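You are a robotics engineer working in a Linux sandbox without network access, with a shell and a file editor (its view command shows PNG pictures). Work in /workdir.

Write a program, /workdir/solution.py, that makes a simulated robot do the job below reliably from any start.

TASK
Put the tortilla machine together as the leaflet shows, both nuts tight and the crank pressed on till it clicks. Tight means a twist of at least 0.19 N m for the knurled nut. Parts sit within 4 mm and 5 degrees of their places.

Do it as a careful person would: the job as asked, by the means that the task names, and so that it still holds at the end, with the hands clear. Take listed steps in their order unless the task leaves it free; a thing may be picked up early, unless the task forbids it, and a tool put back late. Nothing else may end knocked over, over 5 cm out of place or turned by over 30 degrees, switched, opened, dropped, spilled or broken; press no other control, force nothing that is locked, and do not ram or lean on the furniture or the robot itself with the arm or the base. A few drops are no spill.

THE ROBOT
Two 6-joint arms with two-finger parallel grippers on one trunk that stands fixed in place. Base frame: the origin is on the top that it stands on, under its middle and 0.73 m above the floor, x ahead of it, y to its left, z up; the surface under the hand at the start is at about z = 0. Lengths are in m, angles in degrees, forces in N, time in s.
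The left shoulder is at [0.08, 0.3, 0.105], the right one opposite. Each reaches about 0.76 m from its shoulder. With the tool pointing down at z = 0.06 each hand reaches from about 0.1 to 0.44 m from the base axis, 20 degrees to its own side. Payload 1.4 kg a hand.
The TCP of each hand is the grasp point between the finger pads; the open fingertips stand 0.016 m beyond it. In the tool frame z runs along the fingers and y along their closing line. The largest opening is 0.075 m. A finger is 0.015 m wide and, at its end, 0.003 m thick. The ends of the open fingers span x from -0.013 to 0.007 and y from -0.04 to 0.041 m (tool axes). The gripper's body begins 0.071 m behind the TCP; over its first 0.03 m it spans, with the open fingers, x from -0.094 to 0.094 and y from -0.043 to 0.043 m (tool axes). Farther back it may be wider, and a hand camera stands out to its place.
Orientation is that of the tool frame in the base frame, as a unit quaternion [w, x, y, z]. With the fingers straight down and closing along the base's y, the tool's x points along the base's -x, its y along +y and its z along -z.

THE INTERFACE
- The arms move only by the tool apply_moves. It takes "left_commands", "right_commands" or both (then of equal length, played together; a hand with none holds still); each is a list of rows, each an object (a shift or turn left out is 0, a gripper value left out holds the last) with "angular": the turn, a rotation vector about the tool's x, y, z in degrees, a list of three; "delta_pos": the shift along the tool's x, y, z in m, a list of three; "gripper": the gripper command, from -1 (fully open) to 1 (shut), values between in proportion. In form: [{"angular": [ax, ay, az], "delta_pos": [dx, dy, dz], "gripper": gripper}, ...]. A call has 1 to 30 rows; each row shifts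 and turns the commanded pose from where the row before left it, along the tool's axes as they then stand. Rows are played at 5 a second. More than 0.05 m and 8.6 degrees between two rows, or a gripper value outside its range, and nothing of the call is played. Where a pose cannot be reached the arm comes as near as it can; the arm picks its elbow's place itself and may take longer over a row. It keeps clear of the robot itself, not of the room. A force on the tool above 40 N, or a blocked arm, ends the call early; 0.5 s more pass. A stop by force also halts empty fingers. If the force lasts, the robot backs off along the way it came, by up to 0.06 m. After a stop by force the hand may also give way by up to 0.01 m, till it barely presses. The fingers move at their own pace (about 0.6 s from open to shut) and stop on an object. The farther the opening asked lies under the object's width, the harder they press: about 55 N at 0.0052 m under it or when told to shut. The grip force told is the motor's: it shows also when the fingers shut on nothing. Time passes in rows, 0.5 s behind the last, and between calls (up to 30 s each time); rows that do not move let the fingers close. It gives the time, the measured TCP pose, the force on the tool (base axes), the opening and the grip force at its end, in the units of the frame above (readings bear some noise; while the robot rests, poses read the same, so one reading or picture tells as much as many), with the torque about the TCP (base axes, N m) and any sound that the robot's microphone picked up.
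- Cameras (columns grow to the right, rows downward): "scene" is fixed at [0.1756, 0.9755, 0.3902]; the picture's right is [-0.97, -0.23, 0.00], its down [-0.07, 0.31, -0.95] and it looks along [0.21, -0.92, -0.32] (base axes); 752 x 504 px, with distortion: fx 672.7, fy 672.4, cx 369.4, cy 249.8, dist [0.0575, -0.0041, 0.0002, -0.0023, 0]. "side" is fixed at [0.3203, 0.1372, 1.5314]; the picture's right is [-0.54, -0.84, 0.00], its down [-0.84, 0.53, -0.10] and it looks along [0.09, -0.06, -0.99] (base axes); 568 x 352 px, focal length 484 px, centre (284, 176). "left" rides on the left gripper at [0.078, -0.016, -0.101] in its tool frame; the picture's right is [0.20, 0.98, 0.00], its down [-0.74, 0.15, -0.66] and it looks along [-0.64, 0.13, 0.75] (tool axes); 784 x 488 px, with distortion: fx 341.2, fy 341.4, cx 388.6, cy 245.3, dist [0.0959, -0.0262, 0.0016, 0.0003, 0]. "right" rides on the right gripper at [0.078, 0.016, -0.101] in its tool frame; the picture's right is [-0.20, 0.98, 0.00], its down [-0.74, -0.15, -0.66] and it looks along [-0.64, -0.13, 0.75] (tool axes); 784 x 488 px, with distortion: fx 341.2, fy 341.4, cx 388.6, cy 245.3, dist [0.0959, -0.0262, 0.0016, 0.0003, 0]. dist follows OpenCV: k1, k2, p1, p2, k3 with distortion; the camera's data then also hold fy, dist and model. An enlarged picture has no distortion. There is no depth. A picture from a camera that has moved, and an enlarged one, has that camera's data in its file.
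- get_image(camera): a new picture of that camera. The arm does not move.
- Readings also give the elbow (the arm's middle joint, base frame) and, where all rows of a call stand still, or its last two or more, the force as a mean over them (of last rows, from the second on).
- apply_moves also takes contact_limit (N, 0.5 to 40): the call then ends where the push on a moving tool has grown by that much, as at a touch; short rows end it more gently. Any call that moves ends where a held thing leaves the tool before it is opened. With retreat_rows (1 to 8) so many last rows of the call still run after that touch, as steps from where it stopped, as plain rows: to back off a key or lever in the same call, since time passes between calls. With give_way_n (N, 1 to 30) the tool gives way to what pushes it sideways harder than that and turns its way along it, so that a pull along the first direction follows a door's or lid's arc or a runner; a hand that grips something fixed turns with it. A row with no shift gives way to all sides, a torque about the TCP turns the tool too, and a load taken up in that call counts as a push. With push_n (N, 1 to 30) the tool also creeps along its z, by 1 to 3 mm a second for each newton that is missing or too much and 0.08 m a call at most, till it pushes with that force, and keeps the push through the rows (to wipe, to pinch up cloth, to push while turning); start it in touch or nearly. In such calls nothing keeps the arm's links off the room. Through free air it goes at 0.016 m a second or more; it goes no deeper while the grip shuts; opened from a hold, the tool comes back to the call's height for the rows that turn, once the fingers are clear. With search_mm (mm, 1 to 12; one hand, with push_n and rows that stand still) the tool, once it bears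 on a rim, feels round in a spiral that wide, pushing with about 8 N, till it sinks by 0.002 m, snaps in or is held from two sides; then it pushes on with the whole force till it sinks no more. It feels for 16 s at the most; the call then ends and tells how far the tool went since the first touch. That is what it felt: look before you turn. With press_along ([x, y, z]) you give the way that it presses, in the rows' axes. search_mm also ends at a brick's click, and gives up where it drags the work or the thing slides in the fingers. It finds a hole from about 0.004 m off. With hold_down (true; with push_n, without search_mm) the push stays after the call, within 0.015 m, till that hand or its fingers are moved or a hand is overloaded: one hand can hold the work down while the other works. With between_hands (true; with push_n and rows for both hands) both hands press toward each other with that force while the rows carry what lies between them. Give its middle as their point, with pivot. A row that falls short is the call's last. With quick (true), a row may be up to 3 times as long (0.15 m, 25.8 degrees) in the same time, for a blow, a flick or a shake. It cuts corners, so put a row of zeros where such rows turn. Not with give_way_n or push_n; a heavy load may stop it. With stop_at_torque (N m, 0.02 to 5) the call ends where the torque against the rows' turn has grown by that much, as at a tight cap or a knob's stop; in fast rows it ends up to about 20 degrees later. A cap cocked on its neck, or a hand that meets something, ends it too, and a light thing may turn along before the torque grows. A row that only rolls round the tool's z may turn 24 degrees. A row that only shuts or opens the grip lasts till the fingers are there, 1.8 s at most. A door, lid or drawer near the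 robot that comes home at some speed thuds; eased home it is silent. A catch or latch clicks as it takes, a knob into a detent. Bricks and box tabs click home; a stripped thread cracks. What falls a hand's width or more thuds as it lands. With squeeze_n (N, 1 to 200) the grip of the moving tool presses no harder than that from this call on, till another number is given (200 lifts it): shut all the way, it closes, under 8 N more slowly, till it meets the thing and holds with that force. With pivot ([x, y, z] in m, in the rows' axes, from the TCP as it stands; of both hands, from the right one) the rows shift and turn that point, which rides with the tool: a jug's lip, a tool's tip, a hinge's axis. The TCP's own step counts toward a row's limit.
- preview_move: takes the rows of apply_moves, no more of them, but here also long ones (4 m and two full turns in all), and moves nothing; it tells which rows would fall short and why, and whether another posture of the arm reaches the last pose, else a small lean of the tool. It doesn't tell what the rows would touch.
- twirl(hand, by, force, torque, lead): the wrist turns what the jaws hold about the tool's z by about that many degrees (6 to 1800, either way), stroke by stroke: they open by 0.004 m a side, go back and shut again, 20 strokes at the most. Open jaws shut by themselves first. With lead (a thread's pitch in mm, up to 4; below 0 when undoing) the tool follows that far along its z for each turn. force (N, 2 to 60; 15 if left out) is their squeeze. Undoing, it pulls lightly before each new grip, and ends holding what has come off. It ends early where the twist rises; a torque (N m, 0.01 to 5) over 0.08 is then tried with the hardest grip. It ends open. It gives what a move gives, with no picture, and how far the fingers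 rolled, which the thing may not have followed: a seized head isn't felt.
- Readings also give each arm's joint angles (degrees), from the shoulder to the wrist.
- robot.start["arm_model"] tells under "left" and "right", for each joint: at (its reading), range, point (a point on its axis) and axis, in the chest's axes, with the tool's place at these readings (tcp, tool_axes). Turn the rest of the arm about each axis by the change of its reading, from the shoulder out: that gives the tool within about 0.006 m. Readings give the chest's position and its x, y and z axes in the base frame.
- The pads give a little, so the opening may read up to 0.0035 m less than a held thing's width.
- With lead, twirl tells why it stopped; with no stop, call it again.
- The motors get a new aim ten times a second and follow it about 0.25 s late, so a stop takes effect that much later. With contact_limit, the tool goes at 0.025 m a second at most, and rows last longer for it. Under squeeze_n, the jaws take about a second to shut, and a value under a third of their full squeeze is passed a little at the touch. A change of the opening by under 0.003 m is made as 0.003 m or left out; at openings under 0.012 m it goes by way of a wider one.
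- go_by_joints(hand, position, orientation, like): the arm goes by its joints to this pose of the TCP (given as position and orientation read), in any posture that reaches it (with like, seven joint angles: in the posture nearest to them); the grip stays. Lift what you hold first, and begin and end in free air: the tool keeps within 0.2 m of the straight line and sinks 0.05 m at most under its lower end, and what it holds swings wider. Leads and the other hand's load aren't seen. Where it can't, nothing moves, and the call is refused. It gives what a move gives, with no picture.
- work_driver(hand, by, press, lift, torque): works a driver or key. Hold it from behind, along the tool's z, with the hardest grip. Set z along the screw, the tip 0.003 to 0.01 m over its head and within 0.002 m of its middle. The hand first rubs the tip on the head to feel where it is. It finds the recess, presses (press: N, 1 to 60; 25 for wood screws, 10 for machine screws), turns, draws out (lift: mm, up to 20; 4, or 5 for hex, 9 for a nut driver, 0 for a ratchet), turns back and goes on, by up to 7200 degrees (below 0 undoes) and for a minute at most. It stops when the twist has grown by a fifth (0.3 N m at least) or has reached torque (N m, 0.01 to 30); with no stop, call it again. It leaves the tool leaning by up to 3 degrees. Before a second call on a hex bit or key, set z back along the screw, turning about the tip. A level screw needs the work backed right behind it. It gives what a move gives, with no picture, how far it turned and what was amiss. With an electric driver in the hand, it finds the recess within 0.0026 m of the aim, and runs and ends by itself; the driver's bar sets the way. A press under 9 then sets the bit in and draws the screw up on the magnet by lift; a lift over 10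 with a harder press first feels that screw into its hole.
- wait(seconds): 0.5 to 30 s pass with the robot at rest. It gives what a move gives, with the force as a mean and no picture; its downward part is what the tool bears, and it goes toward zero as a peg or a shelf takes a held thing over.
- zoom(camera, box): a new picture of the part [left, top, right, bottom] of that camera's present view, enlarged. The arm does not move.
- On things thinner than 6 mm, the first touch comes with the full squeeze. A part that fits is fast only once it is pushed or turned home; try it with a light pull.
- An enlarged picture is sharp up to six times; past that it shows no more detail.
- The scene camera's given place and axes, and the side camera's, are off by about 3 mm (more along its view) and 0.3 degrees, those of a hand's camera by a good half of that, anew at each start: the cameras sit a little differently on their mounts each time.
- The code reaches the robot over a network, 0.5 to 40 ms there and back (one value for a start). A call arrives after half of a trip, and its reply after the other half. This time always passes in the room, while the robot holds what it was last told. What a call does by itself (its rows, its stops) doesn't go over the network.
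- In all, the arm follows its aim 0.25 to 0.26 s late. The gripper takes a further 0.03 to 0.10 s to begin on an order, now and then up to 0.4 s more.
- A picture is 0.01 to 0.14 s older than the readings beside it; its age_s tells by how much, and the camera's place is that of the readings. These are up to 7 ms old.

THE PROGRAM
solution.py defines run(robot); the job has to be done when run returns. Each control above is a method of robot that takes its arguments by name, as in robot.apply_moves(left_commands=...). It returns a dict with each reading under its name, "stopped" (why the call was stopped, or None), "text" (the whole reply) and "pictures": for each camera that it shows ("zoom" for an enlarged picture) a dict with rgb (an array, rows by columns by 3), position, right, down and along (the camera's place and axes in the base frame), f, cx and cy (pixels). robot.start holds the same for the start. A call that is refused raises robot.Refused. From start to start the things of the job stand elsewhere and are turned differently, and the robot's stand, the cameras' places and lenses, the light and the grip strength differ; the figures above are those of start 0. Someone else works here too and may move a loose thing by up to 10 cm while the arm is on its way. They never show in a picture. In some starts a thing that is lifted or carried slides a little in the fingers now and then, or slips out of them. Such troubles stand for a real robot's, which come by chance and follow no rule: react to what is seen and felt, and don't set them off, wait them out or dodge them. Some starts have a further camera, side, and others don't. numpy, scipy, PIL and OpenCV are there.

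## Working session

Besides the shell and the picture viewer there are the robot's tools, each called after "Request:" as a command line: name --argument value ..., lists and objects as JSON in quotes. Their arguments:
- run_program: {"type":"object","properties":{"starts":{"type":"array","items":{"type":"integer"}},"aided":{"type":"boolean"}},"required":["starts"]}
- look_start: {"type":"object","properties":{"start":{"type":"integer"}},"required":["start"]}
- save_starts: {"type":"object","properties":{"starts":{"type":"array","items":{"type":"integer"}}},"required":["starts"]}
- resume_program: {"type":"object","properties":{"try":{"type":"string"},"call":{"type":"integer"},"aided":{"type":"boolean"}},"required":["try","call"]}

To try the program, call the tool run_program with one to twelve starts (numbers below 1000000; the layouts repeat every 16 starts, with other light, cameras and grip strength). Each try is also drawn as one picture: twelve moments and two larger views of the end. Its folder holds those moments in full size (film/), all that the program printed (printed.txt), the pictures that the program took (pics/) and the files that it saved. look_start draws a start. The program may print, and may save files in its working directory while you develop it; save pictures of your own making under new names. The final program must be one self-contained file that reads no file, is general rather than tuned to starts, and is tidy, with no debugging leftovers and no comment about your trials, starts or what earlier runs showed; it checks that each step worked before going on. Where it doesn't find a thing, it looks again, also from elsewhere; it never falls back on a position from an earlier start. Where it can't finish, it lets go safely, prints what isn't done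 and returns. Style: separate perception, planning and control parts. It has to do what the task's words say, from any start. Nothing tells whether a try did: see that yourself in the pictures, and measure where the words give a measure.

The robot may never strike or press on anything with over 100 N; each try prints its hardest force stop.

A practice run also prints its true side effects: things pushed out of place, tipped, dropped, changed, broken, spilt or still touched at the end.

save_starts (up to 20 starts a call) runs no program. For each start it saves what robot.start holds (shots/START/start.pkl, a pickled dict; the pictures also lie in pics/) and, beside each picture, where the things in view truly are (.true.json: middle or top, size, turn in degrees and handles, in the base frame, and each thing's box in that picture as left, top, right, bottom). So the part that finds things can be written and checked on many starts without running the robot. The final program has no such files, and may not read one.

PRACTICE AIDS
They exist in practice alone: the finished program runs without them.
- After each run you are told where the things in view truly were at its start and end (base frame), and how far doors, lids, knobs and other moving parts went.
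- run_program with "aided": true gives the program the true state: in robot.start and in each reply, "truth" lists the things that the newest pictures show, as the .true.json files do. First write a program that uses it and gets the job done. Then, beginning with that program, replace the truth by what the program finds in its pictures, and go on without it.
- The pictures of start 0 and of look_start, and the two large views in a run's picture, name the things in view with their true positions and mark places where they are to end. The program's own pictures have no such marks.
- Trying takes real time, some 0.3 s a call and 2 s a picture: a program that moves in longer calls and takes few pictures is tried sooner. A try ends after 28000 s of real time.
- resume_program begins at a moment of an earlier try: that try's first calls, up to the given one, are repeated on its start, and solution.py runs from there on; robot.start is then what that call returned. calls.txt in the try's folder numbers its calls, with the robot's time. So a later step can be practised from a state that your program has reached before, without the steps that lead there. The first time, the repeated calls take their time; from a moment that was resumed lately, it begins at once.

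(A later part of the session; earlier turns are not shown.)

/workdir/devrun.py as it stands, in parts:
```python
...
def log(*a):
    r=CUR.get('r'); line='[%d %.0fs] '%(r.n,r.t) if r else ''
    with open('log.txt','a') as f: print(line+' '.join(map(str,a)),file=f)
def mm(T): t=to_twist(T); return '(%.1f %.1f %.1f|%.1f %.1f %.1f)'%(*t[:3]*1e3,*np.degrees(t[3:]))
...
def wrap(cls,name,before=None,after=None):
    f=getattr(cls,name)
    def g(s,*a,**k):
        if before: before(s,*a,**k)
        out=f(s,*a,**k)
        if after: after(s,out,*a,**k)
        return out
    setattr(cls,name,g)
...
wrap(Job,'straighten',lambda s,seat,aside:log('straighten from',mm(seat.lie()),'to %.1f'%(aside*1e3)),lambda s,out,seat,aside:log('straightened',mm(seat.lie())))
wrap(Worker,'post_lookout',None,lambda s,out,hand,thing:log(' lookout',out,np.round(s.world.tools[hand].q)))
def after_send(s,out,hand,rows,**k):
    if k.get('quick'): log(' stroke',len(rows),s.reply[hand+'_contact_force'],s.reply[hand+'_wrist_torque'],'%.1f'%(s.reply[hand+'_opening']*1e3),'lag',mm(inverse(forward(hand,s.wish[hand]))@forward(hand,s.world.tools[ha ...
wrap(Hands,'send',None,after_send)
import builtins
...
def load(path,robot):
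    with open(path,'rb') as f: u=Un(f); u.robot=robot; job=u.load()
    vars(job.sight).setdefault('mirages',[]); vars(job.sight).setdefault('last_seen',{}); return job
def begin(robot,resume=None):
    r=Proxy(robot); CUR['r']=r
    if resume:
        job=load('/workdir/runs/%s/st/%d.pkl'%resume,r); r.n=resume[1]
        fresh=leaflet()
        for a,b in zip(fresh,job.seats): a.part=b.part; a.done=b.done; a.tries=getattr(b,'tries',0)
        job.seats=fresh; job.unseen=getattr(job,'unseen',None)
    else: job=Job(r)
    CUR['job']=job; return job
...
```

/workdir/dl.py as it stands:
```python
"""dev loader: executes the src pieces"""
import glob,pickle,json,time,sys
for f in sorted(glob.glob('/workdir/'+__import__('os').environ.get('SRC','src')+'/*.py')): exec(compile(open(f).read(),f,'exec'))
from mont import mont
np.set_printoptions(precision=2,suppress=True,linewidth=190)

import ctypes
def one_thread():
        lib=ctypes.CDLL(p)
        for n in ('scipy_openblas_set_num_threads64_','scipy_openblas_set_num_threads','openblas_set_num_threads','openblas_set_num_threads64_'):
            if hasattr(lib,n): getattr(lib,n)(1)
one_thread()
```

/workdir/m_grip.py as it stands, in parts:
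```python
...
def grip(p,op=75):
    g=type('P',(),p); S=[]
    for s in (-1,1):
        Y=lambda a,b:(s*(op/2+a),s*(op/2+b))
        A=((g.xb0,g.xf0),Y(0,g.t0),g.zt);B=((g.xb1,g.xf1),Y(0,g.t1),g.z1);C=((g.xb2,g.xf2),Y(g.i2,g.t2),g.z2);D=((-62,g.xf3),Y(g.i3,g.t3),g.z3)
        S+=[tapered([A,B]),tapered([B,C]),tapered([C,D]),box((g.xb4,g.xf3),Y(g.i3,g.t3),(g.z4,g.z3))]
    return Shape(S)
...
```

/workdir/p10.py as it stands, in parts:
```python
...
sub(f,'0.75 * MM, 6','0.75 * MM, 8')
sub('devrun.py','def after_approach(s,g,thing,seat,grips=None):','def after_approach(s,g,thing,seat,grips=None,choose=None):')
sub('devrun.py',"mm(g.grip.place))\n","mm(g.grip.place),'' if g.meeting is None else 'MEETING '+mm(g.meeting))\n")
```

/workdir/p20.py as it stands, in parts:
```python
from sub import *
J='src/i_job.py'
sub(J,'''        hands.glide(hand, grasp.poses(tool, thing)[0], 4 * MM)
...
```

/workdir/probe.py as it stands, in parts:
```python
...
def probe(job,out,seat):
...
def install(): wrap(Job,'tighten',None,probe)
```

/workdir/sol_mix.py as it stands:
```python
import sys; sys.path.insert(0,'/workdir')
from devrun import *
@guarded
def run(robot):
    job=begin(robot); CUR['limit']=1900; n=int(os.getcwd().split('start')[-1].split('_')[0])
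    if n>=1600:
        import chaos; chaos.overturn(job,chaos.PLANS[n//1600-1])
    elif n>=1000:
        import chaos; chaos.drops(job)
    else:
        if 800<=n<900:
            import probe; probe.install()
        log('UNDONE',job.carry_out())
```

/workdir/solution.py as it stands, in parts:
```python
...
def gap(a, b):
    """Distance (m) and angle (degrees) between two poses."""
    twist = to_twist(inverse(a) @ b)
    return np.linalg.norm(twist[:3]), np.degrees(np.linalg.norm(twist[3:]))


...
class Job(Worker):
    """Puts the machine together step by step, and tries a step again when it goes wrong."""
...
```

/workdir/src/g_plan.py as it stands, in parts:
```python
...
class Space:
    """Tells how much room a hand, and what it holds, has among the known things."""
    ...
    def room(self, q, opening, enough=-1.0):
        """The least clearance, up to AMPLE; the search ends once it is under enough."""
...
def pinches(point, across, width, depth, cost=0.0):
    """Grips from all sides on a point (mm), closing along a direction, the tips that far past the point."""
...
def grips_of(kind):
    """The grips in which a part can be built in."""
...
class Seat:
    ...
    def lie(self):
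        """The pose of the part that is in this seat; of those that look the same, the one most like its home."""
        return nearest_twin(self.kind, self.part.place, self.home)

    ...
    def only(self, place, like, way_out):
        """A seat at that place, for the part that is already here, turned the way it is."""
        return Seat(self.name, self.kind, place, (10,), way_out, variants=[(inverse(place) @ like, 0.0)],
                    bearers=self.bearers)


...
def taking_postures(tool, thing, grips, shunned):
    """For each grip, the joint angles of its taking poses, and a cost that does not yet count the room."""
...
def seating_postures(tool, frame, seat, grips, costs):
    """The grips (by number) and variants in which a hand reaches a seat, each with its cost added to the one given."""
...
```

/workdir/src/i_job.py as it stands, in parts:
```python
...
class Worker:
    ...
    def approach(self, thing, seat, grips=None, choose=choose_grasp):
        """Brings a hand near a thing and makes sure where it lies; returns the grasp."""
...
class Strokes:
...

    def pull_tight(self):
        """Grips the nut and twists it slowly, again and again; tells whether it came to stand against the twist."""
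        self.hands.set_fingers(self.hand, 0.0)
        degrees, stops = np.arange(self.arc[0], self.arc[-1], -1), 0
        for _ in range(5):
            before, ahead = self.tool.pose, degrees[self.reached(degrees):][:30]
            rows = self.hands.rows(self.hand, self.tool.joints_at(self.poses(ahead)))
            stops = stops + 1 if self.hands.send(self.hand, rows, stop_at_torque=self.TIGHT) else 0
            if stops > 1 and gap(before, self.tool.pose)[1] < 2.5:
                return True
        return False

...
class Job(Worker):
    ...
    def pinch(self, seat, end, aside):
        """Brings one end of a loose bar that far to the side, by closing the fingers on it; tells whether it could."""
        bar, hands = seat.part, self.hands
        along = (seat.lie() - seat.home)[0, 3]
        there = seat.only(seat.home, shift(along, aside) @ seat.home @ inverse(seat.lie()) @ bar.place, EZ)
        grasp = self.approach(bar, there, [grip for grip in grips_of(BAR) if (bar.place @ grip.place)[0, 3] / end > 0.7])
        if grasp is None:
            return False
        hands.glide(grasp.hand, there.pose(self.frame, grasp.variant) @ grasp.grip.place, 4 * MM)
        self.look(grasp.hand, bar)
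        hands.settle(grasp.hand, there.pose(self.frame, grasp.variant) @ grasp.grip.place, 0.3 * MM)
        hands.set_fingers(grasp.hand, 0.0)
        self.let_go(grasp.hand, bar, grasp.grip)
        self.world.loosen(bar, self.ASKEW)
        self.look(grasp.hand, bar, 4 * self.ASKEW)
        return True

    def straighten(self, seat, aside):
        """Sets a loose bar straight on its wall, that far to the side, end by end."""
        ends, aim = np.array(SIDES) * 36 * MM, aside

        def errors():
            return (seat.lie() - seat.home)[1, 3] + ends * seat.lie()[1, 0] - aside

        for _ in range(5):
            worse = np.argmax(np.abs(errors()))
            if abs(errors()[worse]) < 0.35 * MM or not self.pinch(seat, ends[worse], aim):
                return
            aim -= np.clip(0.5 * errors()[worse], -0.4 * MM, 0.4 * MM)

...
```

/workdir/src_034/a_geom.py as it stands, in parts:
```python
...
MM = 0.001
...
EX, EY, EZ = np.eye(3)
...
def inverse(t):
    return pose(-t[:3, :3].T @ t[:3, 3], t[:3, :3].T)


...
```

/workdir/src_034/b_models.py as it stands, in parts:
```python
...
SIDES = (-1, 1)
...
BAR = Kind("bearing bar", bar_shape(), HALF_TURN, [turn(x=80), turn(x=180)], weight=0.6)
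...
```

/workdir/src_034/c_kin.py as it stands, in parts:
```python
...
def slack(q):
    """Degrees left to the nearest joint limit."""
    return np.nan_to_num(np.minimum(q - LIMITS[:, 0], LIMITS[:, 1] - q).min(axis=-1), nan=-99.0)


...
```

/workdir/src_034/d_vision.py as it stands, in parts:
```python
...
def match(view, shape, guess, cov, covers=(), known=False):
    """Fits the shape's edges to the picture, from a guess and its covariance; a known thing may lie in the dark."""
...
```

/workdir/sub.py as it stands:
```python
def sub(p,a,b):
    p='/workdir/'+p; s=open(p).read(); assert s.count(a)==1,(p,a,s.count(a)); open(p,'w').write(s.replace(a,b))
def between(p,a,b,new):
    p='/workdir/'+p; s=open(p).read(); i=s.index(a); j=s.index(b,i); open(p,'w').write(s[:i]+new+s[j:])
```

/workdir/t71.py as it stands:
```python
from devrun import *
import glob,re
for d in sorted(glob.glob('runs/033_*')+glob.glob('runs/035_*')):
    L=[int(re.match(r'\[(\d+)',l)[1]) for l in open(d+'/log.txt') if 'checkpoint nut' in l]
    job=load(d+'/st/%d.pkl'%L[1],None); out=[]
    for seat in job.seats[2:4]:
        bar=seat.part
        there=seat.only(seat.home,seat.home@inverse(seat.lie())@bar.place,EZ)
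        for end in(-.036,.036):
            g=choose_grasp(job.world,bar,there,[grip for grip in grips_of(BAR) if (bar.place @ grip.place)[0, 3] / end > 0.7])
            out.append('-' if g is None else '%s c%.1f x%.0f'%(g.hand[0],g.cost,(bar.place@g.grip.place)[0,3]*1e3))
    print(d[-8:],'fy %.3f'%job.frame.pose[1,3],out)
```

```bash
cd /workdir && cat > t72.py <<'EOF'
from devrun import *
import glob,re
for d in ['runs/033_start109','runs/033_start114']:
    L=[int(re.match(r'\[(\d+)',l)[1]) for l in open(d+'/log.txt') if 'checkpoint nut' in l]
    job=load(d+'/st/%d.pkl'%L[1],None); out=[]
    seat=job.seats[2]; bar=seat.part; w=job.world
    there=seat.only(seat.home,seat.home@inverse(seat.lie())@bar.place,EZ)
    grips=[grip for grip in grips_of(BAR) if (bar.place @ grip.place)[0, 3] / .036 > 0.6]
    for hand,tool in w.tools.items():
        joints,costs=taking_postures(tool,bar,grips,())
        sp=Space(w,hand,without=[bar],alone=True)
        seatc={k:t for t,_,k,_ in seating_postures(tool,job.frame,there,grips,costs)}
        for k,g in enumerate(grips):
            P=bar.place@g.place; lean=np.degrees(np.arctan2(P[0,2],-P[2,2]))
            if -15<lean<55 and P[0,0]<0: print(d[-3:],hand,'x%.0f z%.0f lean %.0f'%(P[0,3]*1e3,P[2,3]*1e3,lean),'cost %.1f'%costs[k],'seat %.1f'%seatc.get(k,np.inf),'slack',slack(joints[k]).round(),'room',[round(sp.room(q,.032)*1e3,1) for q in joints[k]],round(sp.room(joints[k][0],.018)*1e3,1))
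EOF
python t72.py
```

```text
109 left x29 z113 lean 50 cost 3.0 seat 4.2 slack [46. 45. 44. 46.] room [np.float64(-0.8), np.float64(2.8), np.float64(2.6), np.float64(11.8)] -2.7
109 left x29 z114 lean 40 cost 2.6 seat 3.4 slack [44. 41. 35. 38.] room [np.float64(-1.9), np.float64(3.6), np.float64(4.8), 12.0] -1.5
109 left x30 z115 lean 30 cost 2.2 seat 2.7 slack [33. 30. 24. 27.] room [np.float64(-2.5), np.float64(6.2), np.float64(8.8), 12.0] -1.9
109 left x31 z116 lean 20 cost 2.0 seat 2.2 slack [23. 19. 12. 15.] room [np.float64(-2.8), np.float64(9.8), 12.0, 12.0] -1.8
109 left x32 z116 lean 10 cost 2.3 seat 3.1 slack [10.  6.  7.  6.] room [np.float64(-2.3), 12.0, 12.0, 12.0] -1.7
109 left x34 z117 lean -0 cost 5.4 seat inf slack [ 6.  3. 12.  6.] room [np.float64(-2.6), 12.0, 12.0, 12.0] -1.1
109 left x35 z117 lean -10 cost inf seat inf slack [-99. -99.   3. -99.] room [12.0, 12.0, 12.0, 12.0] 12.0
109 left x26 z115 lean 50 cost 3.6 seat 4.8 slack [46. 45. 43. 46.] room [np.float64(-0.3), np.float64(2.7), np.float64(2.6), 12.0] -3.0
109 left x27 z116 lean 40 cost 3.2 seat 4.0 slack [44. 40. 34. 37.] room [np.float64(-0.8), np.float64(3.4), np.float64(6.3), 12.0] -0.3
109 left x29 z117 lean 30 cost 2.8 seat 3.3 slack [33. 30. 23. 26.] room [np.float64(-0.8), np.float64(6.3), np.float64(11.4), 12.0] 0.1
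109 left x30 z119 lean 20 cost 2.6 seat 2.8 slack [22. 18. 12. 14.] room [np.float64(-0.4), np.float64(10.0), 12.0, 12.0] 0.4
109 left x32 z119 lean 10 cost 3.0 seat 4.0 slack [10.  5.  6.  5.] room [np.float64(0.3), 12.0, 12.0, 12.0] 0.8
109 left x34 z120 lean -0 cost 6.2 seat inf slack [ 5.  5. 11.  5.] room [np.float64(0.3), 12.0, 12.0, 12.0] 1.1
109 left x36 z120 lean -10 cost inf seat inf slack [-99. -99. -99. -99.] room [12.0, 12.0, 12.0, 12.0] 12.0
109 right x29 z113 lean 50 cost 3.0 seat 4.2 slack [51. 50. 48. 51.] room [np.float64(-0.8), np.float64(2.8), np.float64(2.6), np.float64(11.8)] -2.7
109 right x29 z114 lean 40 cost 2.6 seat 3.4 slack [47. 44. 37. 41.] room [np.float64(-1.9), np.float64(3.6), np.float64(4.8), 12.0] -1.5
109 right x30 z115 lean 30 cost 2.2 seat 2.7 slack [36. 33. 26. 29.] room [np.float64(-2.5), np.float64(6.2), np.float64(8.8), 12.0] -1.9
109 right x31 z116 lean 20 cost 2.0 seat 2.2 slack [25. 22. 15. 18.] room [np.float64(-2.8), np.float64(9.8), 12.0, 12.0] -1.8
109 right x32 z116 lean 10 cost 2.2 seat 2.3 slack [14. 10. 10.  6.] room [np.float64(-2.3), 12.0, 12.0, 12.0] -1.7
109 right x34 z117 lean -0 cost 4.0 seat inf slack [4. 3. 6. 6.] room [np.float64(-1.3), 12.0, 12.0, 12.0] -1.0
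109 right x35 z117 lean -10 cost inf seat inf slack [-15. -99.   4. -99.] room [np.float64(-0.4), 12.0, 12.0, 12.0] -0.3
109 right x26 z115 lean 50 cost 3.6 seat 4.8 slack [51. 50. 48. 51.] room [np.float64(-0.3), np.float64(2.7), np.float64(2.6), 12.0] -3.0
109 right x27 z116 lean 40 cost 3.2 seat 4.0 slack [46. 43. 37. 40.] room [np.float64(-0.8), np.float64(3.4), np.float64(6.4), 12.0] -0.3
109 right x29 z117 lean 30 cost 2.8 seat 3.3 slack [35. 32. 26. 29.] room [np.float64(-0.8), np.float64(6.3), np.float64(11.4), 12.0] 0.1
109 right x30 z119 lean 20 cost 2.6 seat 2.8 slack [24. 21. 15. 18.] room [np.float64(-0.4), np.float64(10.0), 12.0, 12.0] 0.4
109 right x32 z119 lean 10 cost 2.9 seat 3.0 slack [13.  9.  9.  6.] room [np.float64(0.3), 12.0, 12.0, 12.0] 0.8
109 right x34 z120 lean -0 cost 4.9 seat inf slack [3. 4. 5. 6.] room [np.float64(1.6), 12.0, 12.0, 12.0] 1.6
109 right x36 z120 lean -10 cost inf seat inf slack [-17. -99. -99. -99.] room [np.float64(2.6), 12.0, 12.0, 12.0] 2.3
114 left x29 z113 lean 50 cost 3.0 seat 4.3 slack [53. 52. 50. 53.] room [np.float64(-0.9), np.float64(2.8), np.float64(2.6), 12.0] -2.7
114 left x29 z114 lean 40 cost 2.6 seat 3.4 slack [48. 44. 38. 41.] room [np.float64(-2.0), np.float64(3.5), np.float64(5.1), 12.0] -1.6
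114 left x30 z115 lean 30 cost 2.2 seat 2.7 slack [36. 33. 27. 29.] room [np.float64(-2.6), np.float64(6.1), np.float64(9.1), 12.0] -2.0
114 left x31 z116 lean 20 cost 2.0 seat 2.2 slack [24. 21. 15. 18.] room [np.float64(-2.8), np.float64(9.8), 12.0, 12.0] -2.0
114 left x32 z116 lean 10 cost 2.3 seat 2.6 slack [12.  9.  9.  6.] room [np.float64(-2.4), 12.0, 12.0, 12.0] -1.9
114 left x34 z117 lean -0 cost 4.5 seat inf slack [5. 4. 7. 4.] room [np.float64(-2.2), 12.0, 12.0, 12.0] -1.7
114 left x35 z117 lean -10 cost inf seat inf slack [-16. -99. -99. -99.] room [np.float64(-3.3), 12.0, 12.0, 12.0] -3.3
114 left x26 z115 lean 50 cost 3.6 seat 4.9 slack [53. 52. 50. 53.] room [np.float64(-0.4), np.float64(2.6), np.float64(2.5), 12.0] -3.0
114 left x27 z116 lean 40 cost 3.2 seat 4.0 slack [47. 44. 37. 41.] room [np.float64(-0.9), np.float64(3.6), np.float64(6.6), 12.0] -0.5
114 left x29 z117 lean 30 cost 2.8 seat 3.3 slack [35. 32. 26. 29.] room [np.float64(-0.9), np.float64(6.6), np.float64(11.7), 12.0] -0.4
114 left x30 z118 lean 20 cost 2.6 seat 2.8 slack [24. 20. 14. 17.] room [np.float64(-0.4), np.float64(9.7), 12.0, 12.0] -0.1
114 left x32 z119 lean 10 cost 3.0 seat 3.3 slack [12.  8.  8.  5.] room [np.float64(0.3), 12.0, 12.0, 12.0] 0.3
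114 left x34 z120 lean -0 cost 5.3 seat inf slack [4. 3. 6. 6.] room [np.float64(0.6), 12.0, 12.0, 12.0] 1.1
114 left x36 z120 lean -10 cost inf seat inf slack [-17. -99. -99. -99.] room [np.float64(-2.8), 12.0, 12.0, 12.0] -2.8
114 right x29 z113 lean 50 cost 3.0 seat 4.3 slack [46. 45. 38. 42.] room [np.float64(-0.9), np.float64(2.8), np.float64(2.6), 12.0] -2.7
114 right x29 z114 lean 40 cost 2.6 seat 3.4 slack [36. 33. 27. 29.] room [np.float64(-2.0), np.float64(3.5), np.float64(5.1), 12.0] -1.6
114 right x30 z115 lean 30 cost 2.2 seat 2.7 slack [24. 21. 14. 17.] room [np.float64(-2.6), np.float64(6.1), np.float64(9.1), 12.0] -2.0
114 right x31 z116 lean 20 cost 2.3 seat 3.0 slack [11.  7. 10.  7.] room [np.float64(-2.8), np.float64(9.8), np.float64(11.9), 12.0] -2.0
114 right x32 z116 lean 10 cost 5.4 seat inf slack [7. 5. 5. 8.] room [np.float64(-1.3), np.float64(11.5), 12.0, 12.0] -1.7
114 right x34 z117 lean -0 cost inf seat inf slack [-99. -99.   9. -99.] room [12.0, 12.0, 12.0, 12.0] 12.0
114 right x35 z117 lean -10 cost inf seat inf slack [-99. -99. -99. -99.] room [12.0, 12.0, 12.0, 12.0] 12.0
114 right x26 z115 lean 50 cost 3.6 seat 4.9 slack [46. 44. 38. 41.] room [np.float64(-0.4), np.float64(2.6), np.float64(2.5), 12.0] -3.0
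114 right x27 z116 lean 40 cost 3.2 seat 4.0 slack [35. 32. 26. 29.] room [np.float64(-0.9), np.float64(3.6), np.float64(6.6), 12.0] -0.5
114 right x29 z117 lean 30 cost 2.8 seat 3.3 slack [24. 20. 14. 16.] room [np.float64(-0.9), np.float64(6.6), np.float64(11.7), 12.0] -0.4
114 right x30 z118 lean 20 cost 3.0 seat 3.9 slack [10.  6.  9.  6.] room [np.float64(-0.4), np.float64(9.7), 12.0, 12.0] -0.1
114 right x32 z119 lean 10 cost 6.3 seat inf slack [6. 4. 4. 7.] room [np.float64(1.4), np.float64(12.0), 12.0, 12.0] 1.0
114 right x34 z120 lean -0 cost inf seat inf slack [-99. -99.   8. -99.] room [12.0, 12.0, 12.0, 12.0] 12.0
114 right x36 z120 lean -10 cost inf seat inf slack [-99. -99. -99. -99.] room [12.0, 12.0, 12.0, 12.0] 12.0
```

```bash
cd /workdir && cat > p21.py <<'EOF'
from sub import *
J='src/i_job.py'
sub(J,'''        grasp = self.approach(bar, there, [grip for grip in grips_of(BAR) if (bar.place @ grip.place)[0, 3] / end > 0.7])
''','''        grasp = self.approach(bar, there, list(pinches((end / MM * bar.place[0, 0], 0, 22.8), EY, 18, 3.5)))
''')
sub(J,'np.array(SIDES) * 36 * MM, aside','np.array(SIDES) * 41 * MM, aside')
EOF
python p21.py; sed -i 's/\[grip for grip in grips_of(BAR) if (bar.place @ grip.place)\[0, 3\] \/ end > 0.7\]/list(pinches((end \/ MM * bar.place[0, 0], 0, 22.8), EY, 18, 3.5))/; s/(-.036,.036)/(-.041,.041)/' t71.py; python t71.py
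```

```text
start109 fy 0.032 ['r c1.5 x-45', 'r c3.0 x37', 'l c1.0 x-45', 'l c1.8 x37']
start110 fy -0.065 ['r c0.9 x-44', 'r c1.8 x38', 'r c1.1 x-44', 'r c2.3 x38']
start111 fy -0.018 ['r c1.3 x-45', 'r c2.5 x35', 'l c1.5 x-45', 'l c2.7 x37']
start112 fy 0.031 ['r c1.4 x-45', 'r c2.9 x37', 'l c1.2 x-46', 'l c3.0 x36']
start113 fy 0.031 ['r c1.3 x-47', 'r c2.6 x35', 'l c2.0 x-45', 'l c2.5 x37']
start114 fy 0.129 ['l c1.8 x-45', 'l c3.8 x37', 'l c1.6 x-44', 'l c2.7 x38']
start115 fy 0.084 ['l c1.6 x-46', 'l c2.9 x36', 'l c1.3 x-45', 'l c1.9 x37']
start116 fy -0.018 ['r c1.0 x-45', 'r c2.2 x37', 'l c1.5 x-44', 'l c2.9 x38']
start117 fy 0.034 ['r c1.4 x-45', 'r c2.9 x37', 'l c1.2 x-45', 'l c2.5 x37']
start125 fy 0.033 ['r c1.5 x-46', 'r c2.8 x36', 'l c1.6 x-44', 'l c1.8 x38']
start800 fy 0.032 ['r c1.7 x-46', 'r c3.2 x36', 'l c1.2 x-45', 'l c2.2 x37']
start801 fy 0.033 ['r c3.3 x-46', 'r c3.6 x36', 'l c1.4 x-45', 'l c2.5 x37']
start802 fy 0.126 ['l c1.3 x-45', 'l c3.2 x37', 'l c1.2 x-45', 'l c2.1 x37']
start803 fy 0.085 ['r c1.9 x-48', 'l c3.3 x36', 'l c2.6 x-45', 'l c2.2 x37']
start804 fy -0.018 ['r c1.7 x-45', 'r c2.2 x37', 'l c1.6 x-44', 'l c2.5 x38']
start805 fy 0.032 ['r c1.8 x-46', 'r c3.2 x36', 'l c2.5 x-45', 'l c3.3 x37']
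start811 fy 0.133 ['l c1.1 x-46', 'l c2.2 x36', 'l c1.0 x-45', 'l c2.0 x39']
start815 fy -0.019 ['r c1.5 x-46', 'r c3.0 x36', 'l c1.1 x-45', 'l c2.8 x37']
```

```bash
cd /workdir && nproc && free -g | head -2 && cat > p22.py <<'EOF'
from sub import *
sub('devrun.py','''        for a,b in zip(fresh,job.seats): a.part''','''        for a in fresh:
            b=min((b for b in job.seats if b.kind is a.kind),key=lambda b:gap(a.home,b.home)[0]); a.part''')
sub('devrun.py','''wrap(Worker,'post_lookout\'''','''wrap(Job,'pinch',None,lambda s,out,seat,end,aside:log(' pinched',out,'end %.0f to %.2f'%(end*1e3,aside*1e3),mm(seat.lie())))
wrap(Strokes,'pull_tight',None,lambda s,out:log('pull_tight',out))
wrap(Worker,'post_lookout\'''')
sub('devrun.py','''def after_send(s,out,hand,rows,**k):
''','''def after_send(s,out,hand,rows,**k):
    if 'stop_at_torque' in k and not k.get('quick'): log(' pull',len(rows),out,s.reply[hand+'_wrist_torque'],'q6 %.1f'%s.world.tools[hand].q[5],'%.1f'%(s.reply[hand+'_opening']*1e3))
''')
sub('sol_mix.py','''            import probe; probe.install()
''','''            import probe; probe.install()
            if n%2==0: Job.PIN_PLAY=0.45*MM
''')
EOF
python p22.py && cp sol_mix.py solution.py && python -c "import devrun"
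```

```text
2
               total        used        free      shared  buff/cache   available
Mem:               3           0           3           0           0           3
```

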